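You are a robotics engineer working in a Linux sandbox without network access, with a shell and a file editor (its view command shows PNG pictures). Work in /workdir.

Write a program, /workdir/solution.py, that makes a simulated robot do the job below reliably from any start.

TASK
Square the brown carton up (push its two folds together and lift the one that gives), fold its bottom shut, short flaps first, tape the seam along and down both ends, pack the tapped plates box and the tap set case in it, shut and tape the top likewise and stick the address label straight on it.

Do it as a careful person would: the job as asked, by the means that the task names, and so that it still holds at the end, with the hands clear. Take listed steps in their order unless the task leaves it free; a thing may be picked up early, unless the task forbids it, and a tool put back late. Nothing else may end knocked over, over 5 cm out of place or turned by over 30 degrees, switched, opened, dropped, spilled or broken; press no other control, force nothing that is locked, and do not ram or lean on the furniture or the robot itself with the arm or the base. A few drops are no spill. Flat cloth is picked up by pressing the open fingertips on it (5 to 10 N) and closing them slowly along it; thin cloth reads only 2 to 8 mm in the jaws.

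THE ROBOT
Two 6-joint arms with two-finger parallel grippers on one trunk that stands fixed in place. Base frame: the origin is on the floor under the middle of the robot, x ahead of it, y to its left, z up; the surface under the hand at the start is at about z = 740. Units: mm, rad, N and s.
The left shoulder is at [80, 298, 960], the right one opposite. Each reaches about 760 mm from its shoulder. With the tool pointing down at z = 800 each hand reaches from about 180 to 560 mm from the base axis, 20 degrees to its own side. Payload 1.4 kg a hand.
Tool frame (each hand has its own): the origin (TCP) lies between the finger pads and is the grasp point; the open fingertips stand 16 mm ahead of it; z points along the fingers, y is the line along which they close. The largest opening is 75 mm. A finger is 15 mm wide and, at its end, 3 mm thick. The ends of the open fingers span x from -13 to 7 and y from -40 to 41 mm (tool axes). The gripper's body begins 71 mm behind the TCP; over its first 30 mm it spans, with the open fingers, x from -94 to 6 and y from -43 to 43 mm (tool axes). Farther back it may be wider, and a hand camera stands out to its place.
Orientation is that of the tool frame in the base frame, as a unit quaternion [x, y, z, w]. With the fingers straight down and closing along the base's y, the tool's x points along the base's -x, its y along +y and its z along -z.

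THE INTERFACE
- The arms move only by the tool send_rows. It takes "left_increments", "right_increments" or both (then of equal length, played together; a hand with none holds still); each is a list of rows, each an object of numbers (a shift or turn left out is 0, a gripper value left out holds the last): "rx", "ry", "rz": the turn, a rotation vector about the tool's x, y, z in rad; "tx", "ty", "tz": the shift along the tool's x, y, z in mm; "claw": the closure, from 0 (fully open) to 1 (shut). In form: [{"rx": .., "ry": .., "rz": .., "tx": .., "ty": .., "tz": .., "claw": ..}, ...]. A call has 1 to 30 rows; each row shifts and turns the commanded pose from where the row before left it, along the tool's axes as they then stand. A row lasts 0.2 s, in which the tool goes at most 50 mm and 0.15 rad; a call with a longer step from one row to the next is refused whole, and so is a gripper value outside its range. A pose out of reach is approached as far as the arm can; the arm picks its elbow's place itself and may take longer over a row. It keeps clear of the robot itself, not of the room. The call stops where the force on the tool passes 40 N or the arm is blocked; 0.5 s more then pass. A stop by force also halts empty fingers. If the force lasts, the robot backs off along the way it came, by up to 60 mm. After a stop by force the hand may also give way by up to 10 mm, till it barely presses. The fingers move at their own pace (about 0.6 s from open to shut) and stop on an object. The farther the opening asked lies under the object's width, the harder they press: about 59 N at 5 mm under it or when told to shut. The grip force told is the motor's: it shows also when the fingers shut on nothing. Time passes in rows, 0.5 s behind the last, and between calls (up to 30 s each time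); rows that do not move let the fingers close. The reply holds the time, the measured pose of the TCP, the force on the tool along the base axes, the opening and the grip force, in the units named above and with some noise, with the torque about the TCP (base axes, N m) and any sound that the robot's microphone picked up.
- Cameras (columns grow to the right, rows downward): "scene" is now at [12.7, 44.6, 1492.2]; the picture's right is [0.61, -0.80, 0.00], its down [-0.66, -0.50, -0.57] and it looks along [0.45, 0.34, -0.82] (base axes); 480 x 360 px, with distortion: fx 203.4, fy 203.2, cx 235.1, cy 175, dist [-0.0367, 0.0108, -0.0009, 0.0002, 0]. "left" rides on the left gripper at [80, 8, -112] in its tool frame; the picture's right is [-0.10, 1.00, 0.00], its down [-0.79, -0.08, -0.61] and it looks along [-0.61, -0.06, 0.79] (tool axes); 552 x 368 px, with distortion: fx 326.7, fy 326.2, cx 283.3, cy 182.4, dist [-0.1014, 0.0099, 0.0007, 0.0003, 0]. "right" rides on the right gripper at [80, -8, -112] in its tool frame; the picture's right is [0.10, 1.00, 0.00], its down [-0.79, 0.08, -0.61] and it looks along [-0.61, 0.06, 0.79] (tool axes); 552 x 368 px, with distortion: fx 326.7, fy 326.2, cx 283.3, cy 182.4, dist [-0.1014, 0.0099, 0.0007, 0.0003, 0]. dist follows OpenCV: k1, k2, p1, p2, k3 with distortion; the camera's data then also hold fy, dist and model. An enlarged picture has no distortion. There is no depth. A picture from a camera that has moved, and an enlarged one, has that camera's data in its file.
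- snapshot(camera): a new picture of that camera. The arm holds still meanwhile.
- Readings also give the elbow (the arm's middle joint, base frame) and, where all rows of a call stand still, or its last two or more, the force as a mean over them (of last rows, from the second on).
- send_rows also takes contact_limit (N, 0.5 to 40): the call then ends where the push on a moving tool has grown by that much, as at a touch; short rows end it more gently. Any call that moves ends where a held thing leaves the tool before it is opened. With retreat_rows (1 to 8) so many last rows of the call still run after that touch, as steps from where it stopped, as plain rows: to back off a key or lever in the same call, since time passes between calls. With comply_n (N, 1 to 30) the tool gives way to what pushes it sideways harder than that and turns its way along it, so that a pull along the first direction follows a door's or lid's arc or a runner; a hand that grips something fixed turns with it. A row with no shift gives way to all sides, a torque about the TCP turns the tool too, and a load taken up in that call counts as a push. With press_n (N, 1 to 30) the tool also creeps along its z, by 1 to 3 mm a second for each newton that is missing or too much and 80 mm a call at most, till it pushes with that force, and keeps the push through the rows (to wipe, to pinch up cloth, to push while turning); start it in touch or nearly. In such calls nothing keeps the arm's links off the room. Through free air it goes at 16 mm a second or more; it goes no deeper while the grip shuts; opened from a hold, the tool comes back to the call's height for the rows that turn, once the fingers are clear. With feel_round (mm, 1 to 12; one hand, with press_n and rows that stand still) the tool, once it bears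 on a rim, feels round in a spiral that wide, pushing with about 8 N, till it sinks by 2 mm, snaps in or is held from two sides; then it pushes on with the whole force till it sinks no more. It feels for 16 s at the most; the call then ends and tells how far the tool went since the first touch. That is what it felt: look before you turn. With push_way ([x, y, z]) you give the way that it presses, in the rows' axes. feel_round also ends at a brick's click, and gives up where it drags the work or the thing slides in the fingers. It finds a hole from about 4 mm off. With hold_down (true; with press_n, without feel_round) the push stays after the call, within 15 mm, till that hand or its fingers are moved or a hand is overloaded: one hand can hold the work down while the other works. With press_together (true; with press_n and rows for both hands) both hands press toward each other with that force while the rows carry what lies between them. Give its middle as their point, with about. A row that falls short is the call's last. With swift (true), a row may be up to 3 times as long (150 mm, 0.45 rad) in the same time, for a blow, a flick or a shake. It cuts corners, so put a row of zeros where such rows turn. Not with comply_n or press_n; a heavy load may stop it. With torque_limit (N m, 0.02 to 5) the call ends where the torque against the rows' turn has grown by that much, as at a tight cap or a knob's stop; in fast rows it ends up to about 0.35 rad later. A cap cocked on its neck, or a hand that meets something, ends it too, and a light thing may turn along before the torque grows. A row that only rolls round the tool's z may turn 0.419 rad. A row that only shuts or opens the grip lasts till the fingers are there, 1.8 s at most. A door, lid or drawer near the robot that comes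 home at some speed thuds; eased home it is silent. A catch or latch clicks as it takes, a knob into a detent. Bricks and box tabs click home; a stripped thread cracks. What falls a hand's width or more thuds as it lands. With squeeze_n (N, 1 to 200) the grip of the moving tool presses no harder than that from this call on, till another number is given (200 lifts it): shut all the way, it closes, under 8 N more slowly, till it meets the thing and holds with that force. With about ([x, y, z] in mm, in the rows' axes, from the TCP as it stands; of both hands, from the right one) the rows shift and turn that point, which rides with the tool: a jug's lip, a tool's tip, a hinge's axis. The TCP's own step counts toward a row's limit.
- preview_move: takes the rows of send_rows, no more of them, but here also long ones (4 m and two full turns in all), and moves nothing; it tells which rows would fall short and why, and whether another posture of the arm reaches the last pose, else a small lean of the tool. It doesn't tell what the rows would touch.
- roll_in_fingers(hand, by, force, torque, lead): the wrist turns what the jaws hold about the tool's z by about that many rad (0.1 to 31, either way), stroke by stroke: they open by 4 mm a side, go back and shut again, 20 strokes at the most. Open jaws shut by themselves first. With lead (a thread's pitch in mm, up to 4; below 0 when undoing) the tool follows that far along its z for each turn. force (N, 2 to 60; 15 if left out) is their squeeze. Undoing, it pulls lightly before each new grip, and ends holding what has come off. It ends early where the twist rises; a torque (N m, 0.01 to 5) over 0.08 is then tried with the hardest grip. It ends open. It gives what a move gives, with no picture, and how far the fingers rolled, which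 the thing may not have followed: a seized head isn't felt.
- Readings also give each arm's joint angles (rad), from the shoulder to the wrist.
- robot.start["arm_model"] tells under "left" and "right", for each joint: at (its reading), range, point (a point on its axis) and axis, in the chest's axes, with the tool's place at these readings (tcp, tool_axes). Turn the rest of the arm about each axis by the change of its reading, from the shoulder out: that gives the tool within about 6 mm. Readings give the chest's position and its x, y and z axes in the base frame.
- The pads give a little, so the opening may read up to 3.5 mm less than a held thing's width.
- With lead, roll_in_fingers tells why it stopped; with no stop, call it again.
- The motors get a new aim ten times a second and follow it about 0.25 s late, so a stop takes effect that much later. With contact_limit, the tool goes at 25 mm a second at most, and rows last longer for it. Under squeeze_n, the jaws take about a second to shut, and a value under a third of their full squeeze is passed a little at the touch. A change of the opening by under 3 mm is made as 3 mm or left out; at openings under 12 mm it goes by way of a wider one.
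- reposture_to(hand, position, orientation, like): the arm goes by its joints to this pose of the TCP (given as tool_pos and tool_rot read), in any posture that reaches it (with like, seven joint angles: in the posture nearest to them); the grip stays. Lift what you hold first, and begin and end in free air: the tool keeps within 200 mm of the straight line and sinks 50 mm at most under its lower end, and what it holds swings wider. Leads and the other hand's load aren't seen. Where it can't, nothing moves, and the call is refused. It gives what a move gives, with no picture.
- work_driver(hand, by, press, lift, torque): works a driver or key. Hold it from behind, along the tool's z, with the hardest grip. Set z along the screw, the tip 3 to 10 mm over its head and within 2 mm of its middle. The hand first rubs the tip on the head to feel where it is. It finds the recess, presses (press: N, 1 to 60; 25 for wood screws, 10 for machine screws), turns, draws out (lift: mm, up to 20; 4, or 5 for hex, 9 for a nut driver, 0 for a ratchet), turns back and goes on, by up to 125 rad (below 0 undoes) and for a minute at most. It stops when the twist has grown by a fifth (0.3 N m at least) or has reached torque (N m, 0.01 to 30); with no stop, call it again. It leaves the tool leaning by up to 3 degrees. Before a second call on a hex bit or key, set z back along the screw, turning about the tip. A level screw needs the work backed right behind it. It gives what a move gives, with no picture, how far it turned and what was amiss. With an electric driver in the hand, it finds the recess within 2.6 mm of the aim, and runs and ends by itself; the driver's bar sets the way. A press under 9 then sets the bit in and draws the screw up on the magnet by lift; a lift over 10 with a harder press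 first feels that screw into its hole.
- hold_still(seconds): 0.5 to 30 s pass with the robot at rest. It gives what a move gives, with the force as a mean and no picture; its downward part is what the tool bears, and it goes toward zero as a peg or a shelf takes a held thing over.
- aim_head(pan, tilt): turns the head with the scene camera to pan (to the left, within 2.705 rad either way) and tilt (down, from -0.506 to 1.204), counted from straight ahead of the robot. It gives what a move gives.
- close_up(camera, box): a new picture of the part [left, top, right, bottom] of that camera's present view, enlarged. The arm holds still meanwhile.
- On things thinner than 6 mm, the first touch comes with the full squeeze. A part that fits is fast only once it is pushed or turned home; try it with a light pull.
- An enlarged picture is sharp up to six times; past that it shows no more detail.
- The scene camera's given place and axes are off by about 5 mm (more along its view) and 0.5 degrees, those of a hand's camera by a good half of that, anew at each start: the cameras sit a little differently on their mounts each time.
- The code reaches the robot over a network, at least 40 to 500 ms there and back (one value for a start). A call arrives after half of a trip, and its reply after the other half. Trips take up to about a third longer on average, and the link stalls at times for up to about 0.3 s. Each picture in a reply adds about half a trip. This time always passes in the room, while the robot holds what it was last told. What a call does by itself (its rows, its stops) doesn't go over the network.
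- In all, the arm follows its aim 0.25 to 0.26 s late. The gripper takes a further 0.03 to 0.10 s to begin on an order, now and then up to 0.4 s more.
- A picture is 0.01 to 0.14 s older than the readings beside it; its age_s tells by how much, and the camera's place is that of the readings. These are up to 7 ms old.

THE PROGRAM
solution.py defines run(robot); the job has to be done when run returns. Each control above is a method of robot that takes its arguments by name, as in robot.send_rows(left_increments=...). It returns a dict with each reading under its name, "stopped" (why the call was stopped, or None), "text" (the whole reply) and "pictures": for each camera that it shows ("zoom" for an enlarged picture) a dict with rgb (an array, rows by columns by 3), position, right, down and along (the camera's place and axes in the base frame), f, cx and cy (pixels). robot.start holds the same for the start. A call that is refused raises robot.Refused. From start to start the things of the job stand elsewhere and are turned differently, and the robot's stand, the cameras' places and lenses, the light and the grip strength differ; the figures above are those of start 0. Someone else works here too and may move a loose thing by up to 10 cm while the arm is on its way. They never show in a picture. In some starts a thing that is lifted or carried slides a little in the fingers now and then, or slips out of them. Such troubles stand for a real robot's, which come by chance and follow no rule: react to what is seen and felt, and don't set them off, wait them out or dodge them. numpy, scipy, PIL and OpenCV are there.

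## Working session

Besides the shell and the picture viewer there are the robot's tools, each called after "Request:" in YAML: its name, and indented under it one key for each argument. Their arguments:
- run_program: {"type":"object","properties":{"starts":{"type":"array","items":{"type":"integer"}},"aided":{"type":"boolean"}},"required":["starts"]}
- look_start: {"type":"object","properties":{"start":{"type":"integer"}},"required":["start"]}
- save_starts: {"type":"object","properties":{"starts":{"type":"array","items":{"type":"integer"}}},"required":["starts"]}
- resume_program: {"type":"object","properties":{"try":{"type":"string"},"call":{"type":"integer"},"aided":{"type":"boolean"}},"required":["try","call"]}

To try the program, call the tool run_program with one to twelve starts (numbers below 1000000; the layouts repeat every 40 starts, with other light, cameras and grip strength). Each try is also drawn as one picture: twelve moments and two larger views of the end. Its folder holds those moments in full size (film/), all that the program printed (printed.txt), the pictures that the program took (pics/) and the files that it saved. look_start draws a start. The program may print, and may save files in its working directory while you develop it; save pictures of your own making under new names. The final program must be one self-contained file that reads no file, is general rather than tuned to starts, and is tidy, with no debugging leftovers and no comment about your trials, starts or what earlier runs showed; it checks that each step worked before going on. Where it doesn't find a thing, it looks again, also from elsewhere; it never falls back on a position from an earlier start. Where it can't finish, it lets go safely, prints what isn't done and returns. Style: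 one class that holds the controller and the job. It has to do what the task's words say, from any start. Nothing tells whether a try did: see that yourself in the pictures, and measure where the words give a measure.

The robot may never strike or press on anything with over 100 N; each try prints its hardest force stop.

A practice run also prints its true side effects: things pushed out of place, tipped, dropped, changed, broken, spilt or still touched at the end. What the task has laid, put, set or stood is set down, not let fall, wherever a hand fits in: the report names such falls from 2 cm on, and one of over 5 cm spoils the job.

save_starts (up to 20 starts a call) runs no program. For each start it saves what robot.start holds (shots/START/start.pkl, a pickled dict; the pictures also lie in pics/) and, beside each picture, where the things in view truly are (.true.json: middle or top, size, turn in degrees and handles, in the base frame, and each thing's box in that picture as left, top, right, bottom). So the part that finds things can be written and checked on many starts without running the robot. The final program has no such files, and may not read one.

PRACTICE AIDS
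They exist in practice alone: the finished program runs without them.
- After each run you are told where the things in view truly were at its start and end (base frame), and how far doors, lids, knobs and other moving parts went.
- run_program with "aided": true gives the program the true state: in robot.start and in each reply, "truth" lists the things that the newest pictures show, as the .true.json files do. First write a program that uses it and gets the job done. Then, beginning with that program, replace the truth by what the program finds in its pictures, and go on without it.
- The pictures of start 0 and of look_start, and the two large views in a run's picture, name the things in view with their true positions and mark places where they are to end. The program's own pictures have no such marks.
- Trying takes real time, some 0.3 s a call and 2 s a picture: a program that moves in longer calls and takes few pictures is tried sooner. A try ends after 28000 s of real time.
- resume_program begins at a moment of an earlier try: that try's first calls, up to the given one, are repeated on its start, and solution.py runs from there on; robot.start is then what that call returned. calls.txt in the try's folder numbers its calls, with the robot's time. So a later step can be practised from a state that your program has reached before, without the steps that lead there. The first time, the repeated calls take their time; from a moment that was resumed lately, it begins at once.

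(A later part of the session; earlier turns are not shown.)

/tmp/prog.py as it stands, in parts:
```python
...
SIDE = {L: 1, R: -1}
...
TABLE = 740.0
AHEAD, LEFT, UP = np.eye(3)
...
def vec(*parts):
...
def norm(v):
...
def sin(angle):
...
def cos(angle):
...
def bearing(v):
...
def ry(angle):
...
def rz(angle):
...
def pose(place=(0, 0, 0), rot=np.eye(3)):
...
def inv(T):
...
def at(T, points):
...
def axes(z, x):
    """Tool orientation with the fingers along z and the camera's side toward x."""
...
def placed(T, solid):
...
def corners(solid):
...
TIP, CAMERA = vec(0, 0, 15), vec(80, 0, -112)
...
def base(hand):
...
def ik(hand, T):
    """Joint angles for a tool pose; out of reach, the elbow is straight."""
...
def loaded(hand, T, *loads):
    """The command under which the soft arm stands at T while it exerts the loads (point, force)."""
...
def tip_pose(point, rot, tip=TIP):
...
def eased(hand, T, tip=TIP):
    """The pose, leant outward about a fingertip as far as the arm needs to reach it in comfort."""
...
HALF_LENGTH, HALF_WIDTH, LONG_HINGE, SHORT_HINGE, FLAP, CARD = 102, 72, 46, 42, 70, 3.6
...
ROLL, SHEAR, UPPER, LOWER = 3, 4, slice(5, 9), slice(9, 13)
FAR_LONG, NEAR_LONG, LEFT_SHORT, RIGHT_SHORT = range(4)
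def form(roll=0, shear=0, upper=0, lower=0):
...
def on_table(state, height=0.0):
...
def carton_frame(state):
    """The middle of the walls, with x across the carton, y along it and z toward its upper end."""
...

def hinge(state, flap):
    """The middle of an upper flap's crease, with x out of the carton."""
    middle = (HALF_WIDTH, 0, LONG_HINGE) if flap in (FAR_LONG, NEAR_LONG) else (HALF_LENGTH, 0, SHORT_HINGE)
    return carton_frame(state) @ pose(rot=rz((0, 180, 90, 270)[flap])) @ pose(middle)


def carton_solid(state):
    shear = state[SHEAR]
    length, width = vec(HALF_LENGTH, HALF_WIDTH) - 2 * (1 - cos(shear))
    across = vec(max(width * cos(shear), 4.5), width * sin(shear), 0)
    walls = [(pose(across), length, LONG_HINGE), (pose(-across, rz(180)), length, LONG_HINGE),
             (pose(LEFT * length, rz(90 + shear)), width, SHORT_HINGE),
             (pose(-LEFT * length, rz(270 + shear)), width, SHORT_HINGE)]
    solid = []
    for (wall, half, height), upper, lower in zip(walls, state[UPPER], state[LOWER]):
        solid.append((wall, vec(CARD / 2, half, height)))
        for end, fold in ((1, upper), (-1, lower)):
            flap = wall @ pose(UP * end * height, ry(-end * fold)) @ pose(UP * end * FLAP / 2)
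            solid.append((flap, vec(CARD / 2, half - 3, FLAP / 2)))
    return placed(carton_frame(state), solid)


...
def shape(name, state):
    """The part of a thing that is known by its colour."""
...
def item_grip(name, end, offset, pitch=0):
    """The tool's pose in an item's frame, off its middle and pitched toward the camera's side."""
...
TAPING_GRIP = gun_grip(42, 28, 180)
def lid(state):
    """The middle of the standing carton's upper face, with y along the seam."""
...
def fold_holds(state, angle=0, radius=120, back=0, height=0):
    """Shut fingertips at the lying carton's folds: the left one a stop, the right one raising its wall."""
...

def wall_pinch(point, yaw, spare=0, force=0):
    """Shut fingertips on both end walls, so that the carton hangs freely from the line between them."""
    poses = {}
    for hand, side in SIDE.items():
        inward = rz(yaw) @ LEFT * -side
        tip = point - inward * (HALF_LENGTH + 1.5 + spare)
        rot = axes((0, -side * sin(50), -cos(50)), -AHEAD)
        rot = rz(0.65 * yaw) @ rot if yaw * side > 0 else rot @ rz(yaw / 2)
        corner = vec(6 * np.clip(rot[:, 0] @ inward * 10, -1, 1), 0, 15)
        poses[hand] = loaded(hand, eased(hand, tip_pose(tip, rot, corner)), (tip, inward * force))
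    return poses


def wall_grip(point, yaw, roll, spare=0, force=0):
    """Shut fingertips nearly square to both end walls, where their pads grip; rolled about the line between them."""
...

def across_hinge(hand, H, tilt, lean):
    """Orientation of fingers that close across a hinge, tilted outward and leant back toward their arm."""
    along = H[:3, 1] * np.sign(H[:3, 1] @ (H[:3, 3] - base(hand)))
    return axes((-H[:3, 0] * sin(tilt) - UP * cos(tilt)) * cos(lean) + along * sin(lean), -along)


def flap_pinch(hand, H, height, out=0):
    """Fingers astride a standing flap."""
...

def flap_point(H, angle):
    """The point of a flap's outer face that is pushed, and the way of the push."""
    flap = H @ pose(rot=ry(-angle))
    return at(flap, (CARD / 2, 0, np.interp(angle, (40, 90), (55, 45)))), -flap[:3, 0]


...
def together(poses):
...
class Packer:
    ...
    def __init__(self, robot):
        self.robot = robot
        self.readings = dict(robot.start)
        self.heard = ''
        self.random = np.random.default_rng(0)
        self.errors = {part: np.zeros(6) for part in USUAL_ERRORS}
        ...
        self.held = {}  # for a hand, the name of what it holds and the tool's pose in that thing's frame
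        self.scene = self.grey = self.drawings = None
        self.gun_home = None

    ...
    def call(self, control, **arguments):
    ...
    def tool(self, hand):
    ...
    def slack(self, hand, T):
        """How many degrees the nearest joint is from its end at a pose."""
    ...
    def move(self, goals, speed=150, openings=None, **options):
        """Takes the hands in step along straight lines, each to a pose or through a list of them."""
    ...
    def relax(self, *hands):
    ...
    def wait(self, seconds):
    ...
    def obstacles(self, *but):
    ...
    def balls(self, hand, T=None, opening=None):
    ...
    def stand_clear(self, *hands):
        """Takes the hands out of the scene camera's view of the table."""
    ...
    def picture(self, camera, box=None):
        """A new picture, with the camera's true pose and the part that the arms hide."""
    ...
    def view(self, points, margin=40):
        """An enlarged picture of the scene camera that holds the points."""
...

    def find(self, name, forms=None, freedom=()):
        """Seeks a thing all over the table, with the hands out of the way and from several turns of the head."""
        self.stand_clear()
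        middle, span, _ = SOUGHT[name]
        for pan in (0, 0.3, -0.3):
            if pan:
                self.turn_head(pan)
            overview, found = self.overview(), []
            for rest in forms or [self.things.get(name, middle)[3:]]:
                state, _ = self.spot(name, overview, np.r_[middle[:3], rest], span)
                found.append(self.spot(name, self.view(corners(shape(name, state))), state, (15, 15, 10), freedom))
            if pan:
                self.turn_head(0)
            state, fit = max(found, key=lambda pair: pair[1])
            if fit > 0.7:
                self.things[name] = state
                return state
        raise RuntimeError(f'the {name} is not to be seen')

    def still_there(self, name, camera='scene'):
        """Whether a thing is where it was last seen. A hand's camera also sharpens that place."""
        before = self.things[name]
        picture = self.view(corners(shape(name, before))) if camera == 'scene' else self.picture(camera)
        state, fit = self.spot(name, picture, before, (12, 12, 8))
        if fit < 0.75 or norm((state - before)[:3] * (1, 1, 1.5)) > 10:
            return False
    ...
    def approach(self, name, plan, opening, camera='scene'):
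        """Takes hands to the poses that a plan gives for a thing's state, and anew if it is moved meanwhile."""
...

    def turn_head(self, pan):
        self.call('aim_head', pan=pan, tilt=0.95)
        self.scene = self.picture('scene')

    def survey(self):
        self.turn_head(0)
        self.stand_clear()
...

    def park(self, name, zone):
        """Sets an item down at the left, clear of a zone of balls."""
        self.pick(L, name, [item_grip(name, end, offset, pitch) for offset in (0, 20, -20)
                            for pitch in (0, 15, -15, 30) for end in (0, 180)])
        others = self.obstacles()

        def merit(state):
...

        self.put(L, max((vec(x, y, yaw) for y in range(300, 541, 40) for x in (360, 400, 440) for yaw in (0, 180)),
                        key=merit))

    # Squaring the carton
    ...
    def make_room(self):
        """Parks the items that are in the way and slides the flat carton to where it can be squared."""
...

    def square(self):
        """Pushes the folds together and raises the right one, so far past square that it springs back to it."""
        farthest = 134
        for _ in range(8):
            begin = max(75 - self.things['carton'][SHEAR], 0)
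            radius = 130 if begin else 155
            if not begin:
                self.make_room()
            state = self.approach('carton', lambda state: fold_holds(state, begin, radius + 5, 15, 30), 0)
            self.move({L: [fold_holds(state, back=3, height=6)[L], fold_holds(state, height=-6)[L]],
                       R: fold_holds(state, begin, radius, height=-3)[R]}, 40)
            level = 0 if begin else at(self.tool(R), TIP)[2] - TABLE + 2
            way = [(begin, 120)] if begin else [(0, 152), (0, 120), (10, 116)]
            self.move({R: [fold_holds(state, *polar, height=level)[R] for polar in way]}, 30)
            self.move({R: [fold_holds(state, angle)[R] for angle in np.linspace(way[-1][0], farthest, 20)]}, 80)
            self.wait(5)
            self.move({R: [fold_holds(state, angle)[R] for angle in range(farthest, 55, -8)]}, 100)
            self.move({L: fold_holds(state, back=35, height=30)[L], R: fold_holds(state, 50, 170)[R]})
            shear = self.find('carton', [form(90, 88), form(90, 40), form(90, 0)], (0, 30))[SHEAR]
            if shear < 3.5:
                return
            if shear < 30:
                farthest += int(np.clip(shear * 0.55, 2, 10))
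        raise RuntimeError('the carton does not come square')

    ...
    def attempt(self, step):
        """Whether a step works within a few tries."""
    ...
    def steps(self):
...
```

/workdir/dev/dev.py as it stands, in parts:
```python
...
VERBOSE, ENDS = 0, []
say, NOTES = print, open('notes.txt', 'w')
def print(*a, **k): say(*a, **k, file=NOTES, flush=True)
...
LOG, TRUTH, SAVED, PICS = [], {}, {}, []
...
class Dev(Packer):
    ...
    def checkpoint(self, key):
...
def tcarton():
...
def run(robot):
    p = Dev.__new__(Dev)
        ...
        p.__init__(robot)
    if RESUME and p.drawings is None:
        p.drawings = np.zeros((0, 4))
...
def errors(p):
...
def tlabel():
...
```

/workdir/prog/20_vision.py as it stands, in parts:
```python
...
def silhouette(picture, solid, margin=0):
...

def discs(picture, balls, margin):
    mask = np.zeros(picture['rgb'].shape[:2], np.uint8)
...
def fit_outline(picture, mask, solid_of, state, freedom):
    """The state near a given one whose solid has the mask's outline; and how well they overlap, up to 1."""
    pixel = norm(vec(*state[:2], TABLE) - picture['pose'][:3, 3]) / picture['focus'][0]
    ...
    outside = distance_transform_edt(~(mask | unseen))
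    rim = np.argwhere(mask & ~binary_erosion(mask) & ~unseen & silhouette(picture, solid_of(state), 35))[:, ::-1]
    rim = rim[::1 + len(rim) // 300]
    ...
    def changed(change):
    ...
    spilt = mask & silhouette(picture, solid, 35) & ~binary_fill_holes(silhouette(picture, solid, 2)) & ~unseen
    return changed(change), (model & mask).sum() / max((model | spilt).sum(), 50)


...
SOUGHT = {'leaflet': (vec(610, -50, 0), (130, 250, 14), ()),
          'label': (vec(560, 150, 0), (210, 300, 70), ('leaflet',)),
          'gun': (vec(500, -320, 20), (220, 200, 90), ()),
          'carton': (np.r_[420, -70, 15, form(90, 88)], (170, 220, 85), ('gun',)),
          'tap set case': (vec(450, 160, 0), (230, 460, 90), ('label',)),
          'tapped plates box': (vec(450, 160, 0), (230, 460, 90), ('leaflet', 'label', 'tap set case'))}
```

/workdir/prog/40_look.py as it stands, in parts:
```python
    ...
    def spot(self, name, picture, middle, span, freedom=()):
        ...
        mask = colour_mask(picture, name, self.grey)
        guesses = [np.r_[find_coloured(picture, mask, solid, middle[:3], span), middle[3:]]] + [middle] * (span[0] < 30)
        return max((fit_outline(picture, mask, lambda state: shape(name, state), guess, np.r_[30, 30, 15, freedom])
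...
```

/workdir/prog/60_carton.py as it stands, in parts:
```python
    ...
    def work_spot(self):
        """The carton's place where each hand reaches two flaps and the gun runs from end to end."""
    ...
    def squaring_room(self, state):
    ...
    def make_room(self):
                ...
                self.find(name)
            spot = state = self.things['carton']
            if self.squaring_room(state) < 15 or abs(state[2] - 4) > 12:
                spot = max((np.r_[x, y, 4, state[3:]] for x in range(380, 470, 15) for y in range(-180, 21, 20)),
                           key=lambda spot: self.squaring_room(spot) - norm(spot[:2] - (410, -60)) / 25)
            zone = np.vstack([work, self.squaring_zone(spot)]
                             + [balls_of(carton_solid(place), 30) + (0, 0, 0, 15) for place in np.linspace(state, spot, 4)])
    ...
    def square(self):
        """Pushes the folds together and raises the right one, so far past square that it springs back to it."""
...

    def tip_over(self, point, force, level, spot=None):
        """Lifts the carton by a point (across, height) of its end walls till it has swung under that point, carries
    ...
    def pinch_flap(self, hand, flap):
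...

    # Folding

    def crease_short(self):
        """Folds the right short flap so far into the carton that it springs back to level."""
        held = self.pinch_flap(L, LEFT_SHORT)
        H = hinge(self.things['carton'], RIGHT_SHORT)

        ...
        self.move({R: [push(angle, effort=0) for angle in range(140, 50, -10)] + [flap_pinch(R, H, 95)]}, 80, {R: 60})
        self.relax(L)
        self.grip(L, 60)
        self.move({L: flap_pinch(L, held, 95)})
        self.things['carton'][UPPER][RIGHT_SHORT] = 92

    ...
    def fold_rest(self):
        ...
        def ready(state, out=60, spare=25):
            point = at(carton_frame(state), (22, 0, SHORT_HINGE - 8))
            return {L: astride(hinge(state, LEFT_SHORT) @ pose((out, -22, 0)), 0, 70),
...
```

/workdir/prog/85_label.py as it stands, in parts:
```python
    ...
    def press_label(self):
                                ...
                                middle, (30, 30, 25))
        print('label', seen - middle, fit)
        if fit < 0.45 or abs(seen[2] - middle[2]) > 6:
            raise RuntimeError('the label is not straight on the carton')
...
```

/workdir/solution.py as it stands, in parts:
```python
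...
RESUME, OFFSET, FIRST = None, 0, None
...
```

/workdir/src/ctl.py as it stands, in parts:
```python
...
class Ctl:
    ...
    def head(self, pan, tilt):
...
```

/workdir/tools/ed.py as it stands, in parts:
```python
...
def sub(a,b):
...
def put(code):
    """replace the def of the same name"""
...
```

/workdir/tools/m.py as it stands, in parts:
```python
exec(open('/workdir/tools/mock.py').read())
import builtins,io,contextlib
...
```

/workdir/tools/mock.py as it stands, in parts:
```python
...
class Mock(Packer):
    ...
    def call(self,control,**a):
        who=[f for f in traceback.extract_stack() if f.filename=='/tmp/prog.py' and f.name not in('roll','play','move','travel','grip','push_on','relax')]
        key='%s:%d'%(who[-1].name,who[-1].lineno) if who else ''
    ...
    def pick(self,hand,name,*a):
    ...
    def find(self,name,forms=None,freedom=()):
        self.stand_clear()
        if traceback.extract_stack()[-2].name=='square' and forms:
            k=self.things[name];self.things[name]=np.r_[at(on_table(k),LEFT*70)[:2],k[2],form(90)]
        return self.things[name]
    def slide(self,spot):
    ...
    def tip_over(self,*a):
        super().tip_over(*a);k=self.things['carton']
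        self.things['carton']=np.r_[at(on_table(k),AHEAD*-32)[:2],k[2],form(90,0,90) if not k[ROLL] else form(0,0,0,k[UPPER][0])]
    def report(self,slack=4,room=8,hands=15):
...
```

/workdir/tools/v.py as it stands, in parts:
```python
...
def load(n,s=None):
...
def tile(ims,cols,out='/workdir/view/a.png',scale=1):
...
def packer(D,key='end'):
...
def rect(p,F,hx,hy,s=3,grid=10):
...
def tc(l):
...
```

```bash
cd /workdir && cat > /tmp/e.py <<'E'
exec(open('/workdir/tools/ed.py').read())
sub('''    return changed(change), (model & mask).sum() / max((model | spilt).sum(), 50)
''','''    outline = border(binary_fill_holes(silhouette(picture, solid))) & ~unseen
    met = (distance_transform_edt(~border(mask))[outline] * pixel < 4).sum() / max(outline.sum(), 20)
    return changed(change), (met + (model & mask).sum() / max((model | spilt).sum(), 50)) / 2
''')
sub("mask & ~binary_erosion(mask) & ~unseen &","border(mask) & ~unseen &")
sub("and how well they overlap, up to 1","and how well they agree, up to 1")
sub('''def discs(''','''def border(mask):
    return mask & ~binary_erosion(mask)


def discs(''')
put('''
    def find(self, name, forms=None, freedom=()):
        """Seeks a thing where it should be, then all over the table and from several turns of the head."""
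        def closely(state):
            return self.spot(name, self.view(corners(shape(name, state))), state, (20, 20, 10), freedom)

        self.stand_clear()
        middle, span, _ = SOUGHT[name]
        forms = forms or [self.things.get(name, middle)[3:]]
        found = [closely(np.r_[self.things[name][:3], forms[0]])] if name in self.things else [(None, 0)]
        for pan, enough in ((0, 0.88), (0.3, 0.7), (-0.3, 0.7)):
            if max(fit for _, fit in found) > enough:
                break
            self.turn_head(pan)
            overview = self.overview()
            for rest, side in itertools.product(forms, (-0.5, 0.5)):
                sector = np.r_[middle[:3] + UP * span * side, rest]
                found.append(closely(self.spot(name, overview, sector, vec(1, 1, 0.5) * span)[0]))
        self.turn_head(0)
        state, fit = max(found, key=lambda pair: pair[1])
        if fit < 0.7:
            raise RuntimeError(f'the {name} is not to be seen')
        self.things[name] = state
        return state
''')
put('''
    def turn_head(self, pan):
        if pan != self.pan:
            self.call('aim_head', pan=pan, tilt=0.95)
            self.pan, self.scene = pan, self.picture('scene')
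''')
sub("self.scene = self.grey = self.drawings = None","self.pan = self.scene = self.grey = self.drawings = None")
put('''
def hinge(state, flap):
    """The middle of an upper flap's crease, with x out of the carton."""
    wall, _, height = walls(state[SHEAR])[flap]
    return carton_frame(state) @ wall @ pose(UP * height)
''')
sub('''def hinge(''','''def walls(shear):
    """For each wall its pose in the carton's frame, with x outward, its half length and its half height."""
    length, width = vec(HALF_LENGTH, HALF_WIDTH) - 2 * (1 - cos(shear))
    across = vec(max(width * cos(shear), 4.5), width * sin(shear), 0)
    return [(pose(across), length, LONG_HINGE), (pose(-across, rz(180)), length, LONG_HINGE),
            (pose(LEFT * length, rz(90 + shear)), width, SHORT_HINGE),
            (pose(-LEFT * length, rz(270 + shear)), width, SHORT_HINGE)]


def hinge(''')
put('''
def carton_solid(state):
    solid = []
    for (wall, half, height), upper, lower in zip(walls(state[SHEAR]), state[UPPER], state[LOWER]):
        solid.append((wall, vec(CARD / 2, half, height)))
        for end, fold in ((1, upper), (-1, lower)):
            flap = wall @ pose(UP * end * height, ry(-end * fold)) @ pose(UP * end * FLAP / 2)
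            solid.append((flap, vec(CARD / 2, half - 3, FLAP / 2)))
    return placed(carton_frame(state), solid)
''')
put('''
def wall_pinch(point, yaw, spare=0, force=0):
    """Shut fingertips on both end walls, to slide the carton. The right one is higher, which keeps it square."""
    poses = {}
    for hand, side in SIDE.items():
        inward = rz(yaw) @ LEFT * -side
        tip = point - inward * (HALF_LENGTH + 1.5 + spare) - UP * side * 5
        rot = axes((0, -side * sin(50), -cos(50)), -AHEAD)
        rot = rz(0.65 * yaw) @ rot if yaw * side > 0 else rot @ rz(yaw / 2)
        corner = vec(6 * np.clip(rot[:, 0] @ inward * 10, -1, 1), 0, 15)
        poses[hand] = loaded(hand, eased(hand, tip_pose(tip, rot, corner)), (tip, inward * force))
    return poses
''')
sub("(22, 0, SHORT_HINGE - 8)","(22, 0, SHORT_HINGE - 13)")
sub('''def across_hinge(''','''def facing(x, y):
    """The x, y and yaw of a carton that both hands can grip so at a place."""
    return vec(x, y, bearing((x - base(L)[0], y)))


def across_hinge(''')
s=open('/workdir/prog/60_carton.py').read()
a=s.index('    def tip_over(');b=s.index('    # Folding')
s=s[:a]+'''    def face_robot(self):
        """Slides the carton by its end walls to where there is room to turn it over."""
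        def room(place):
            grips = wall_grip(at(on_table(place), (-60, 0, HALF_WIDTH)), place[2], -40, 35)
            return min(*(self.room(hand, [T], 0, self.obstacles('carton')) for hand, T in grips.items()), 10)

        def pinch(place, spare=0, force=0):
            return wall_pinch(at(on_table(place), UP * height), place[2], spare, force)

        for _ in range(4):
            state = self.things['carton']
            spot = max((facing(x, y) for x in (390, 370) for y in (0, -20, 20, -40, 40)), key=room)
            if (abs(state[2] - facing(*state[:2])[2]) < 3.5 and norm((state[:2] - spot[:2]) / (35, 70)) < 1
                    and room(state) > room(spot) - 3):
                return
            height = carton_frame(state)[2, 3] - TABLE
            state = self.approach('carton', lambda state: pinch(state, 35), 0)
            self.move(pinch(state, 6), 80)
            self.move(together([pinch(place, 0, 3.5) for place in np.linspace(state[:3], spot, 8)]), 40)
            self.move(pinch(spot, 35), 50)
            state[:3] = spot
            self.find('carton', freedom=(0, 10))
        raise RuntimeError('the carton does not come to face the robot')

    def tip_over(self, point, after):
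        """Lifts the carton by a point (across, height) of its end walls near the robot, so that it swings a quarter
        turn under that point, and sets it down. Tells whether it then has the form that it should."""
        def grip(across, height, roll, spare=0, force=0, place=None):
            place = state if place is None else place
            return wall_grip(at(on_table(place), (across, 0, height)), place[2], roll, spare, force)

        self.face_robot()
        state = self.approach('carton', lambda state: grip(*point, -40, 35, place=state), 0)
        before = state[3:]
        if abs(state[SHEAR]) > 4 and state[ROLL]:
            high = L if state[SHEAR] < 0 else R
            self.move(together([grip(*point, -40, spare) | {high: grip(-30, 125, -40, spare)[high]}
                                for spare in (35, -1, -1, 6)]), 40)
        top = 12 + norm(at(inv(on_table(state)), corners(carton_solid(state)))[..., ::2] - point).max()
        level = carton_frame(np.r_[state[:3], after])[2, 3] - TABLE - point[0]
        self.move(grip(*point, -40, 5), 60)
        self.move(grip(*point, -40, 0, 5), 30)
        self.move(together([grip(point[0] / 2, top, -40, 0, 5), grip(0, top, -33, 0, 5)]), 40)
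        self.move(grip(0, level - 3, -33, 0, 5), 25)
        self.move(grip(0, level - 3, -33, 35), 40)
        return np.allclose(self.find('carton', [after, before], (0, 10))[[ROLL, 5, 9]], after[[0, 2, 6]])

    def stand_up(self):
        """Stands the open carton with its bottom, which lay toward the robot, up."""
        for _ in range(4):
            if not self.things['carton'][ROLL]:
                return
            self.tip_over((-60, HALF_WIDTH), form())
        raise RuntimeError('the carton does not stand up')

    def turn_upright(self):
        """Turns the carton from its flaps onto a side, and from there onto its taped bottom."""
        for _ in range(6):
            state = self.things['carton']
            if state[LOWER][0]:
                return
            if state[ROLL]:
                self.tip_over((-60, HALF_WIDTH), form(lower=90))
            else:
                self.tip_over((-55, 106), form(90, upper=90))
        raise RuntimeError('the carton does not turn over')

    def pinch_flaps(self, *hands):
        """Grips the standing carton by the short flaps on the hands' sides."""
        for _ in range(3):
            state = self.approach('carton', lambda state: short_pinches(state, hands, 95), 60)
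            self.move(short_pinches(state, hands, 25), 100)
            if min([self.grip(hand, 0) for hand in hands]) > 1:
                return state
            self.leave_flaps(*hands)
            self.find('carton', freedom=(0, 10))
        raise RuntimeError("the carton's flap cannot be gripped")

    def leave_flaps(self, *hands):
        self.relax(*hands)
        for hand in hands:
            self.grip(hand, 60)
        self.move(short_pinches(self.things['carton'], hands, 95))

    def carry_to_work(self, *hands):
        """Takes the carton by its short flaps to the work spot. With both hands, it is square there."""
        state = self.pinch_flaps(*hands)
        goal = np.r_[self.work_spot(), 0, state[SHEAR] * (len(hands) == 1), state[SHEAR + 1:]]
        way = [short_pinches(place, hands, 33) for place in np.linspace(state, goal, 8)]
        self.move(together(way + [short_pinches(goal, hands, 25)]), 70)
        self.things['carton'] = goal

    def settle(self):
        for _ in range(4):
            if norm((self.things['carton'][:3] - self.work_spot()) / (15, 15, 5)) < 1:
                return
            self.carry_to_work(R)
            self.leave_flaps(R)
            self.find('carton', freedom=(0, 10))
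        raise RuntimeError('the carton does not come to the work spot')

'''+s[b:]
open('/workdir/prog/60_carton.py','w').write(s)
sub('''        return np.allclose(self.find('carton', [after, before], (0, 10))[[ROLL, 5, 9]], after[[0, 2, 6]])
''','''        self.find('carton', [after, before], (0, 10))
''')
sub(''' and sets it down. Tells whether it then has the form that it should."""''',''' and sets it down in the form after."""''')
sub('''        held = self.pinch_flap(L, LEFT_SHORT)
''','''        self.carry_to_work(L, R)
        self.leave_flaps(R)
''')
sub('''        self.relax(L)
        self.grip(L, 60)
        self.move({L: flap_pinch(L, held, 95)})
''','''        self.leave_flaps(L)
''')
sub('''def flap_point(''','''def short_pinches(state, hands, height):
    return {hand: flap_pinch(hand, hinge(state, {L: LEFT_SHORT, R: RIGHT_SHORT}[hand]), height) for hand in hands}


def flap_point(''')
sub('''            if self.squaring_room(state) < 15 or abs(state[2] - 4) > 12:
                spot = max((np.r_[x, y, 4, state[3:]] for x in range(380, 470, 15) for y in range(-180, 21, 20)),
                           key=lambda spot: self.squaring_room(spot) - norm(spot[:2] - (410, -60)) / 25)
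''','''            spot = max((np.r_[x, y, facing(x, y + 70)[2], state[3:]] for x in (380, 395, 410) for y in range(-110, -9, 20)),
                       key=lambda spot: self.squaring_room(spot) - norm(spot[:2] - (400, -60)) / 25)
''')
sub("spot = state = self.things['carton']","state = self.things['carton']")
E
python3 /tmp/e.py; ./show make_room; cat > /tmp/a.py <<'E'
exec(open('/workdir/tools/v.py').read())
p=packer(load(60,1),2);p.errors={k:0*v for k,v in p.errors.items()}
for dy,yaw,sh in ((0,57,0),(15,52,0),(0,52,-10),(0,57,-15),(0,62,12)):
    st=np.r_[395,-35+dy,yaw,form(0,sh)];T=short_pinches(st,(L,R),25)
    A,B=p.balls(L,T[L],60),p.balls(R,T[R],60)
    print(yaw,sh,np.degrees(ik(L,T[L])),p.slack(L,T[L]),p.slack(R,T[R]),(cdist(A[:,:3],B[:,:3])-A[:,3:]-B[:,3]).min())
E
python3 /tmp/a.py
```

```text
    def make_room(self):
        """Parks the items that are in the way and slides the flat carton to where it can be squared."""
        work = balls_of([(on_table(self.work_spot()), vec(120, 150, 20))], 30)
        for _ in range(8):
            for name in ('carton', 'gun', *ITEMS):
                self.find(name)
            state = self.things['carton']
            spot = max((np.r_[x, y, facing(x, y + 70)[2], state[3:]] for x in (380, 395, 410) for y in range(-110, -9, 20)),
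                       key=lambda spot: self.squaring_room(spot) - norm(spot[:2] - (400, -60)) / 25)
            zone = np.vstack([work, self.squaring_zone(spot)]
                             + [balls_of(carton_solid(place), 30) + (0, 0, 0, 15) for place in np.linspace(state, spot, 4)])
            in_the_way = [name for name in ITEMS if gap(zone, shape(name, self.things[name])) < 18]
            if in_the_way:
                self.park(in_the_way[-1], zone)
            elif norm((spot - state)[:3] * (1, 1, 2)) > 12:
                self.slide(spot)
            else:
                return
        raise RuntimeError('there is no room to square the carton')

57 0 [-43.2  20.1  90.   65.4 -23.6  78.9] 21.50583562265427 32.60712431740745 83.72470814338999
52 0 [-40.   19.3  90.9  68.9 -24.   87.8] 18.093952491586876 34.59150456284297 80.87574855596736
52 -10 [-52.1  23.4  85.4  73.1  23.9 -94.4] 13.87966274607924 37.298690702522784 72.4302039965363
57 -15 [-43.1  24.   84.5  73.7 -23.9  95.3] 13.247063263413063 36.38769144819642 69.43436558858619
62 12 [-45.1  16.4  95.2  56.2 -20.8  58.7] 30.76334539717452 24.466609342456486 79.46379406313216
```

```bash
cd /workdir && cat > /tmp/e.py <<'E'
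exec(open('/workdir/tools/ed.py').read())
sub("np.sign(H[:3, 1] @ (H[:3, 3] - base(hand)))","np.sign(H[:3, 1] @ {L: (0.25, -1, 0), R: (1, 0.4, 0)}[hand])")
put('''
    def square(self):
        """Pushes the folds together and raises the right one, so far past square that it springs back to it."""
        for _ in range(5):
            shear = self.find('carton', [self.things['carton'][3:], form(90, 88), form(90, 40)], (0, 30))[SHEAR]
            if shear < 15:
                return
            begin = max(75 - shear, 0)
            radius = 130 if begin else 155
            if not begin:
                self.make_room()
            state = self.approach('carton', lambda state: fold_holds(state, begin, radius + 5, 15, 30), 0)
            self.move({L: [fold_holds(state, back=3, height=6)[L], fold_holds(state, height=-6)[L]],
                       R: fold_holds(state, begin, radius, height=-3)[R]}, 40)
            level = 0 if begin else at(self.tool(R), TIP)[2] - TABLE + 2
            way = [(begin, 120)] if begin else [(0, 152), (0, 120), (10, 116)]
            self.move({R: [fold_holds(state, *polar, height=level)[R] for polar in way]}, 30)
            self.move({R: [fold_holds(state, angle)[R] for angle in np.linspace(way[-1][0], 134, 20)]}, 80)
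            self.wait(8)
            self.move({R: [fold_holds(state, angle)[R] for angle in range(134, 55, -8)]}, 100)
            self.move({L: fold_holds(state, back=35, height=30)[L], R: fold_holds(state, 50, 170)[R]})
            self.things['carton'] = np.r_[at(on_table(state), LEFT * 70 * sin(state[SHEAR]))[:2], state[2], form(90)]
        raise RuntimeError('the carton does not come square')
''')
sub('''        self.put(L, max((vec(x, y, yaw) for y in range(300, 541, 40) for x in (360, 400, 440) for yaw in (0, 180)),
                        key=merit))
''','''        return max((vec(x, y, yaw) for y in range(300, 541, 40) for x in (360, 400, 440) for yaw in (0, 180)), key=merit)

    def park(self, name, zone):
        self.pick(L, name, [item_grip(name, end, offset, pitch) for offset in (0, 20, -20)
                            for pitch in (0, 15, -15, 30) for end in (0, 180)])
        self.put(L, self.parking_place(name, zone))
''')
sub('''    def park(self, name, zone):
        """Sets an item down at the left, clear of a zone of balls."""
        self.pick(L, name, [item_grip(name, end, offset, pitch) for offset in (0, 20, -20)
                            for pitch in (0, 15, -15, 30) for end in (0, 180)])
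        others''','''    def parking_place(self, name, zone):
        """A place at the left for the item in the left hand, clear of a zone of balls."""
        others''')
sub("    if RESUME and p.drawings is None:","    if RESUME and p.pan is None: p.pan = 0\n    if RESUME and p.drawings is None:")
E
python3 /tmp/e.py
python3 - <<'E'
s=open('/workdir/tools/mock.py').read()
s=s.replace("""        if traceback.extract_stack()[-2].name=='square' and forms:
            k=self.things[name];self.things[name]=np.r_[at(on_table(k),LEFT*70)[:2],k[2],form(90)]
""","")
s=s.replace("""        self.things['carton']=np.r_[at(on_table(k),AHEAD*-32)[:2],k[2],form(90,0,90) if not k[ROLL] else form(0,0,0,k[UPPER][0])]""","        self.things['carton']=np.r_[k[:3],a[1]]")
s=s.replace("'roll','play'","'roll','leave_flaps','play'")
open('/workdir/tools/mock.py','w').write(s)
E
time LIM=4,4,28 OMP_NUM_THREADS=1 python3 tools/m.py "range(20)" square stand_up settle crease_short fold_rest tape turn_upright settle | cut -c1-200 | sed 's/slide.* \([0-9]*s\)$/\1/; s/park.* \([0-9]*s\)$/\1/'
```

```text
0 10s
1 10s
2 9s
     ('run_tape:1481', 'right') [30.8 -0.8 62.4] ('robot', 28)
3 10s
     ('stand_clear:969', 'left') [ 6.2  3.4 60.2] ('label', -56)
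     ('square:1251', 'left') [ 35.4   2.5 351.2] ('label', 15)
     ('square:1259', 'left') [ 35.    3.3 323. ] ('label', -56)
     ('run_tape:1481', 'right') [30.8 -0.8 62.4] ('robot', 28)
4 11s
5 8s
6 9s
7 9s
8 9s
9 9s
10 10s
     ('pick:1145', 'left') [ 12.7   0.3 439. ] ('leaflet', 73)
11 10s
12 9s
13 10s
     ('slide:1238', 'left') [ 36.6   2.6 271.3] ('robot', 23)
14 9s
15 10s
16 10s
     ('run_tape:1481', 'right') [30.8 -0.8 62.4] ('robot', 28)
17 10s
     ('run_tape:1481', 'right') [30.8 -0.8 62.4] ('robot', 28)
18 8s
19 9s
     ('run_tape:1481', 'right') [30.8 -0.8 62.4] ('robot', 28)

real	1m44.263s
user	3m6.561s
sys	0m5.299s
```

```bash
cd /workdir && python3 - <<'E'
exec(open('/workdir/tools/ed.py').read())
sub("for y in range(-110, -9, 20))","for y in range(-150, 11, 20))")
sub("        print('label', seen - middle, fit)\n","")
E
cat > exp/d5.py <<'E'
def experiment(p):
    first=FIRST or 0;bad=[]
    for k,(task,step) in list(enumerate(p.steps()))[first:LAST]:
        ENDS[:]=['bottom']*(k in (4,5,6))+['top']*(k in (11,12,13))
        def logged():
            try: step()
            except Exception as e:
                bad.append('%d#%d %s'%(k+1,len(LOG)+OFFSET,str(e)[:45]))
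                print('  #%d'%(len(LOG)+OFFSET),*['%s:%d' % (f.name, f.lineno) for f in traceback.extract_tb(e.__traceback__)[1:]],tcarton());raise
        ok=p.attempt(logged)
        p.checkpoint(k+1)
        if k==0: errors(p)
        else: print('key',k+1,'#%d'%(len(LOG)+OFFSET),tcarton(),tlabel() if k>14 else '')
        if not ok: break
    say('DONE' if ok else 'FAILED '+task,bad)
LAST=99
E
./build -r 060_start1 2 exp/d5.py
```

```text
resume 060_start1 230
```

Request:
resume_program:
  try: "060_start1"
  call: 230
  aided: true

```text
start 1: the program ran to its end; ended at 477 s after 26 calls; force stops 0; side effects: none; picture: runs/067_start1/film.png
truly, at the start (base frame, mm): brown carton middle [423.0, -47.0, 742.0], turned -80.0 degrees; tapped plates box middle [333.0, 189.0, 762.0], turned -58.0 degrees; brown carton inside top [384.0, -54.0, 813.0], turned -80.0 degrees; tap set case middle [476.0, 280.0, 754.0], turned -118.0 degrees; address label middle [607.0, 229.0, 815.0], turned -92.0 degrees; brown carton left bottom flap middle [342.0, -31.0, 748.0], turned to 0.0 degrees (shut 90.0, open 0.0); brown carton front bottom flap middle [343.0, -61.0, 742.0], turned to 0.0 degrees (shut 90.0, open 0.0); brown carton back bottom flap middle [366.0, -199.0, 751.0], turned to 0.0 degrees (shut 90.0, open 0.0); brown carton left wall middle [418.0, -18.0, 748.0], turned to 2.0 degrees (shut 90.0, open 0.0); brown carton left top flap middle [495.0, -5.0, 748.0], turned to 0.0 degrees (shut 90.0, open 0.0); label feeder middle [633.0, 227.0, 777.0], turned -92.0 degrees; brown carton back wall middle [446.0, -185.0, 751.0], turned to 178.0 degrees (shut 90.0, open 0.0); brown carton front top flap middle [503.0, -34.0, 742.0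], turned to 0.0 degrees (shut 90.0, open 0.0); brown carton back top flap middle [527.0, -172.0, 751.0], turned to 0.0 degrees (shut 90.0, open 0.0); red tape gun middle [431.0, -356.0, 769.0], turned 13.0 degrees; leaflet middle [695.0, -73.0, 873.0], turned -91.0 degrees
truly, at the end (base frame, mm): brown carton middle [316.0, 8.0, 856.0], turned -94.0 degrees; tapped plates box middle [361.0, 422.0, 762.0], turned 1.0 degrees; brown carton inside top [387.0, 4.0, 896.0], turned -94.0 degrees; tap set case middle [357.0, 541.0, 754.0], turned -180.0 degrees; address label middle [607.0, 229.0, 815.0], turned -92.0 degrees
truly, parts that move: brown carton left bottom flap turns from 90 (shut) to 0 (open) degrees: 0 at the start, 0 to 3.2 on the way, 1.4 at the end; brown carton front bottom flap turns from 90 (shut) to 0 (open) degrees: 0 at the start, 0 to 0.7 on the way, 0.7 at the end; brown carton back bottom flap turns from 90 (shut) to 0 (open) degrees: 0 at the start, 0 to 0.1 on the way, 0.1 at the end; brown carton left wall turns from 90 (shut) to 0 (open) degrees: 2 at the start, 2 to 88.2 on the way, 87.7 at the end; brown carton left top flap turns from 90 (shut) to 0 (open) degrees: 0 at the start, 0 to 1.4 on the way, 1.4 at the end; brown carton back wall turns from 90 (shut) to 0 (open) degrees: 178 at the start, 91.8 to 178 on the way, 92.3 at the end; brown carton front top flap turns from 90 (shut) to 0 (open) degrees: 0 at the start, 0 to 0 on the way, 0 at the end; brown carton back top flap turns from 90 (shut) to 0 (open) degrees: 0 at the start, -0.3 to 0 on the way, -0.3 at the end
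experiment:1801 attempt:1612 logged:1797 stand_up:1317 tip_over:1310 find:1036 spot:1687 spot:1013 TypeError("can't multiply sequence by non-int of type 'numpy.bool'")
```

```bash
cd /workdir && python3 - <<'E'
exec(open('/workdir/tools/ed.py').read())
sub("[middle] * (span[0] < 30)","[middle] * int(span[0] < 30)")
E
./build -r 060_start1 2 exp/d5.py
```

```text
resume 060_start1 230
```

Request:
resume_program:
  try: "060_start1"
  call: 230
  aided: true

```text
start 1: the program ran to its end; ended at 1057 s after 245 calls; force stops 0; side effects: none; picture: runs/068_start1/film.png
truly, at the start (base frame, mm): brown carton middle [423.0, -47.0, 742.0], turned -80.0 degrees; tapped plates box middle [333.0, 189.0, 762.0], turned -58.0 degrees; brown carton inside top [384.0, -54.0, 813.0], turned -80.0 degrees; tap set case middle [476.0, 280.0, 754.0], turned -118.0 degrees; address label middle [607.0, 229.0, 815.0], turned -92.0 degrees; brown carton left bottom flap middle [342.0, -31.0, 748.0], turned to 0.0 degrees (shut 90.0, open 0.0); brown carton front bottom flap middle [343.0, -61.0, 742.0], turned to 0.0 degrees (shut 90.0, open 0.0); brown carton back bottom flap middle [366.0, -199.0, 751.0], turned to 0.0 degrees (shut 90.0, open 0.0); brown carton left wall middle [418.0, -18.0, 748.0], turned to 2.0 degrees (shut 90.0, open 0.0); brown carton left top flap middle [495.0, -5.0, 748.0], turned to 0.0 degrees (shut 90.0, open 0.0); label feeder middle [633.0, 227.0, 777.0], turned -92.0 degrees; brown carton back wall middle [446.0, -185.0, 751.0], turned to 178.0 degrees (shut 90.0, open 0.0); brown carton front top flap middle [503.0, -34.0, 742.0], turned to 0.0 degrees (shut 90.0, open 0.0); brown carton back top flap middle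 [527.0, -172.0, 751.0], turned to 0.0 degrees (shut 90.0, open 0.0); red tape gun middle [431.0, -356.0, 769.0], turned 13.0 degrees; leaflet middle [695.0, -73.0, 873.0], turned -91.0 degrees
truly, at the end (base frame, mm): brown carton middle [391.0, -124.0, 856.0], turned -30.0 degrees; tapped plates box middle [361.0, 422.0, 762.0], turned 1.0 degrees; brown carton inside top [427.0, -62.0, 896.0], turned -30.0 degrees; tap set case middle [357.0, 541.0, 754.0], turned -180.0 degrees; address label middle [607.0, 229.0, 815.0], turned -92.0 degrees
truly, parts that move: brown carton left bottom flap turns from 90 (shut) to 0 (open) degrees: 0 at the start, -1 to 100.3 on the way, 90 at the end; brown carton front bottom flap turns from 90 (shut) to 0 (open) degrees: 0 at the start, 0 to 90.4 on the way, 90.3 at the end; brown carton back bottom flap turns from 90 (shut) to 0 (open) degrees: 0 at the start, -0.3 to 90.4 on the way, 90.3 at the end; brown carton left wall turns from 90 (shut) to 0 (open) degrees: 2 at the start, 2 to 90.7 on the way, 88.3 at the end; brown carton left top flap turns from 90 (shut) to 0 (open) degrees: 0 at the start, 0 to 1.4 on the way, 1.2 at the end; brown carton back wall turns from 90 (shut) to 0 (open) degrees: 178 at the start, 89.3 to 178 on the way, 91.7 at the end; brown carton front top flap turns from 90 (shut) to 0 (open) degrees: 0 at the start, -0.5 to 11.1 on the way, 1.3 at the end; brown carton back top flap turns from 90 (shut) to 0 (open) degrees: 0 at the start, -4.1 to 8.6 on the way, -1.4 at the end
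FAILED tape the bottom ['7#376 the tape has a gap', '7#420 the tape has a gap', '7#464 the tape has a gap']
```

```bash
cd /workdir && cut -c1-260 runs/068_start1/notes.txt | head -30; cat > /tmp/a.py <<'E'
exec(open('/workdir/tools/v.py').read())
D=load(68,1);P=[q for q in D['pics'] if 340<q['n']<=376]
print([(q['n'],q['camera'][0]) for q in P])
P=[q for q in D['pics'] if q['n']<=376][-3:]+D['pics'][-4:-1]
tile(P,3,scale=.8)
E
python3 /tmp/a.py
```

```text
key 3 #255 [390.5   0.5 856. ] yaw -3 tilt 90 wall [87.9]  
key 4 #265 [407.5 -33.5 856. ] yaw 57 tilt 90 wall []  STALE 
key 5 #285 [409. -34. 856.] yaw 58 tilt 90 wall [89.9] [1, 0, 0, 92] 
key 6 #322 [408.  -41.5 856. ] yaw 59 tilt 90 wall [88.3] [50, 53, 88, 91] 
  there? gun right True [ 5.6  3.6 -0. ] 0.89 pic 16
  #376 tape:1497 [410.5 -45.  856. ] yaw 59 tilt 90 wall [] [90, 90, 90, 91] STALE
Trouble: the tape has a gap
  #420 tape:1497 [419.  -54.5 856. ] yaw 60 tilt 90 wall [] [90, 90, 90, 91] STALE
Trouble: the tape has a gap
  #464 tape:1497 [429. -63. 856.] yaw 60 tilt 90 wall [] [90, 90, 90, 91] STALE
Trouble: the tape has a gap
key 7 #470 [429. -63. 856.] yaw 60 tilt 90 wall [] [90, 90, 90, 91] STALE 
calls 245 pics 35 cpu 12
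[(343, 's'), (346, 's'), (375, 's'), (376, 's')]
```

View /workdir/view/a.png

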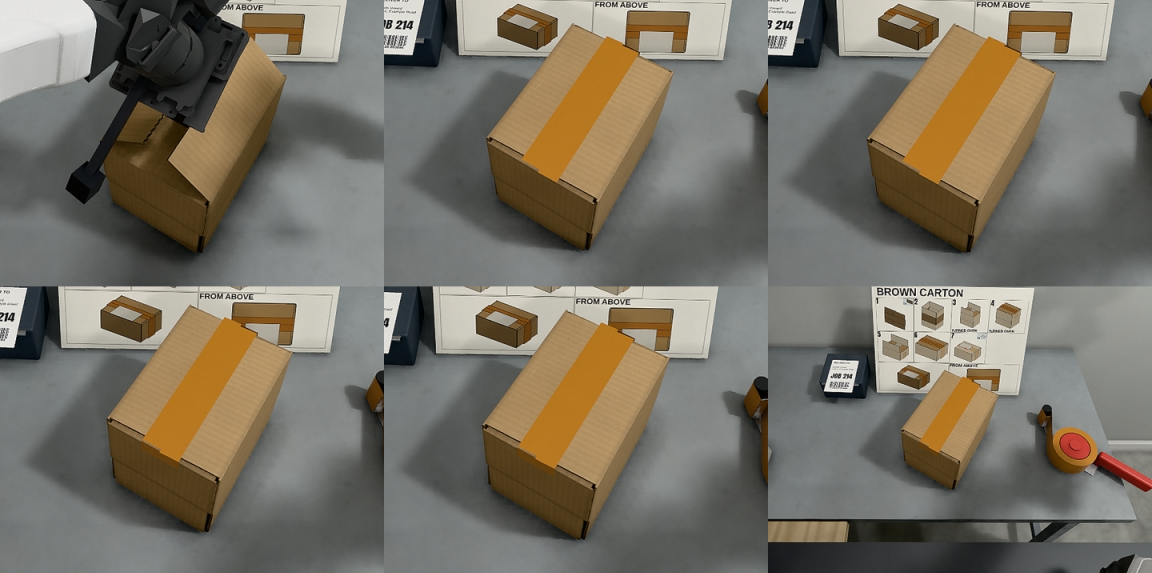

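```bash
cd /workdir && cat >> tools/v.py <<'E'
def taping(D,since=0,most=16):
    n=0;st=None
    for i,l in enumerate(D['log']):
        k=i+1+D['offset']
        if k<since or 'roll' not in l['who']: continue
        if st is None: st=[q for q in D['pics'] if q['n']<k][-1]['things']['carton'];F=lid(st);print(st[:3])
        G=l['tool'][R]@inv(TAPING_GRIP);A=l['aim'][R]@inv(TAPING_GRIP);I=lambda v:str(np.round(v).astype(int).tolist()).replace(', ',' ')
        T={t['name']:t for t in l.get('truth') or []};g=T.get('red tape gun')
        print(k,'roller',I(at(inv(F),G[:3,3])),'d',I((A-G)[:3,3]@F[:3,:3]),'F',I(vec(*l['right_wrist_force'])@F[:3,:3]),'handle err',g and I((g['handles'][0]-at(G,(-235,33,0)))@F[:3,:3]),l.get('heard') or '',tc(l)[:22])
        n+=1
        if n>=most: break
E
cat > /tmp/a.py <<'E'
exec(open('/workdir/tools/v.py').read())
taping(load(68,1),most=12);taping(load(56),most=10)
l=[l for l in load(68,1)['log'] if 'roll' in l['who']][6];print([t for t in l['truth'] if 'gun' in t['name']])
E
python3 /tmp/a.py
```

```text
[407.5 -43.6  58.5]
350 roller [2 -109 -55] d [-3 62 17] F [0 -8 -3] handle err [5 -2 5]  [408. -41. 856.] y59.0
351 roller [3 -104 1] d [-1 42 12] F [0 -3 -2] handle err [6 -1 5] rip, rip [408.  -41.5 856. ] y5
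352 roller [-6 -92 6] d [2 -9 0] F [0 -1 3] handle err [6 1 6]  [407.5 -41.5 856. ] y5
353 roller [-2 -55 7] d [-2 0 0] F [1 -1 3] handle err [7 1 6] rip [407.5 -41.5 856. ] y5
358 roller [-1 35 7] d [-9 7 -7] F [-1 -1 1] handle err [5 3 5] rip, rip, rip, rip [406.  -44.5 856. ] y5
359 roller [-5 123 -10] d [5 -6 12] F [0 0 -5] handle err [3 5 1] rip, rip, rip, rip [406.  -44.5 856. ] y5
360 roller [-5 103 3] d [-7 -20 17] F [0 3 -2] handle err [3 8 1]  [406.  -44.5 856. ] y5
361 roller [24 97 -2] d [-42 -21 -25] F [-3 13 17] handle err [4 9 7]  [409.5 -46.  856. ] y5
362 roller [2 104 -49] d [-10 -23 16] F [1 3 -4] handle err [6 7 2]  [410.  -46.5 856. ] y5
363 roller [2 108 -52] d [-3 -28 18] F [0 3 -5] handle err [6 7 3] snap [410.  -46.5 856. ] y5
364 roller [2 150 47] d [7 -6 13] F [0 0 -5] handle err [6 6 1]  [409.5 -46.5 856. ] y5
396 roller [5 -123 -57] d [-6 72 19] F [-1 -4 -5] handle err [5 -2 5]  [418. -54. 856.] y59.0
[417.1 -38.1  61.1]
358 roller [0 -108 -55] d [-2 64 27] F [2 -7 -3] handle err [4 -10 0]  w[87.2]
359 roller [-2 -114 -2] d [3 56 23] F [-2 -2 -5] handle err [4 -5 -2] rip, rip w[87.2]
360 roller [-1 -93 11] d [-3 -9 -5] F [1 -2 5] handle err [6 -6 0] rip w[87.2]
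361 roller [4 -61 12] d [-8 5 -6] F [0 -1 2] handle err [5 -8 0] rip w[87.2]
366 roller [4 27 13] d [-14 16 -12] F [1 -1 1] handle err [5 -9 -2] rip, rip, rip, rip w[87.2]
367 roller [0 92 14] d [-3 16 -13] F [-1 -1 3] handle err [5 -9 -4] rip, rip, rip, rip w[87.2]
368 roller [-1 101 13] d [0 16 -12] F [0 0 4] handle err [5 -9 -3]  w[87.2]
369 roller [-1 103 14] d [4 14 -6] F [0 0 0] handle err [5 -9 -4]  w[87.2]
370 roller [1 115 8] d [4 -1 8] F [0 0 -4] handle err [5 -7 -5]  w[87.2]
371 roller [-1 111 -3] d [-10 -26 24] F [0 3 -5] handle err [5 -5 -4] rip w[87.2]
[{'name': 'red tape gun', 'centre': [249.0, 54.0, 1038.0], 'size': [307.0, 125.0, 58.0], 'yaw': -32.0, 'tilt': 89, 'foot_top_z': [891.0, 1185.0], 'handles': [[179.0, 98.0, 1085.0]]}]
```

```bash
cd /workdir && cat > /tmp/a.py <<'E'
exec(open('/workdir/tools/v.py').read())
taping(load(68,1),since=397,most=10);taping(load(56),since=372,most=4)
E
python3 /tmp/a.py | sed 's/handle err//; s/ \[4[0-9][0-9]\..*//'
```

```text
[411.2 -47.   58.8]
397 roller [6 -113 1] d [-3 52 12] F [-1 -1 -2]  [5 -1 6] rip, rip
398 roller [-3 -91 6] d [0 -11 0] F [-1 1 1]  [7 2 7] rip
399 roller [0 -54 7] d [-4 -2 -1] F [0 -1 4]  [6 1 5] rip
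403 roller [0 35 8] d [-10 7 -7] F [0 0 1]  [5 3 3] rip, rip, rip, rip
404 roller [-10 126 -14] d [9 -8 16] F [-1 0 -5]  [3 5 0] rip, rip, rip
405 roller [-12 94 5] d [0 -10 16] F [-1 1 -3]  [3 6 0] 
406 roller [-8 99 -50] d [-9 -22 22] F [-1 3 -3]  [3 7 1] rip
407 roller [-7 99 -50] d [-1 -17 17] F [1 1 -5]  [3 6 0] 
408 roller [-2 102 -53] d [2 -22 19] F [1 2 -5]  [3 6 2] snap
409 roller [3 152 45] d [6 -8 15] F [0 0 -4]  [4 5 1] 
[417.1 -38.1  61.1]
372 roller [-2 109 -27] d [-15 -32 27] F [0 3 -4]  [6 -5 -4] rip w[87.2]
373 roller [-3 110 -55] d [-14 -32 27] F [0 3 -3]  [5 -6 -4] rip w[87.2]
375 roller [0 110 -56] d [-6 -27 23] F [0 3 -5]  [5 -6 -5] snap
376 roller [1 150 45] d [9 -5 15] F [-1 0 -4]  [5 -7 -6] 
```

```bash
cd /workdir && cat > /tmp/a.py <<'E'
exec(open('/workdir/tools/v.py').read())
D=load(68,1);ims=[]
for n in (376,420,464):
    q=[q for q in D['pics'] if q['n']==n][0];F=lid(q['things']['carton'])@pose(rot=rz(90))
    ims.append(rect(q,F,150,45,3,0))
tile(ims,1)
taping(D,since=441,most=10)
E
python3 /tmp/a.py| sed 's/handle err//; s/ \[4[0-9][0-9]\..*//'
```

```text
[419.5 -57.2  59.5]
441 roller [4 -114 1] d [-1 53 13] F [-1 -4 -2]  [7 0 7] rip, rip
442 roller [-5 -89 5] d [2 -13 1] F [1 -1 1]  [8 2 7] rip
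443 roller [-2 -51 6] d [-1 -5 1] F [0 -3 1]  [7 1 7] rip
447 roller [-1 37 6] d [-9 6 -5] F [1 -1 0]  [6 3 6] rip, rip, rip, rip
448 roller [-10 126 -14] d [9 -9 14] F [1 1 -4]  [5 6 2] rip, rip, rip
449 roller [-13 95 5] d [2 -11 16] F [1 1 -5]  [4 8 1] 
450 roller [-10 97 -46] d [-7 -19 18] F [0 3 -4]  [4 9 2] 
451 roller [-8 98 -50] d [2 -15 17] F [1 1 -6]  [4 7 2] 
452 roller [-3 100 -51] d [4 -20 18] F [0 2 -4]  [4 8 3] snap
453 roller [3 152 47] d [7 -8 14] F [0 -1 -5]  [4 6 3] 
```

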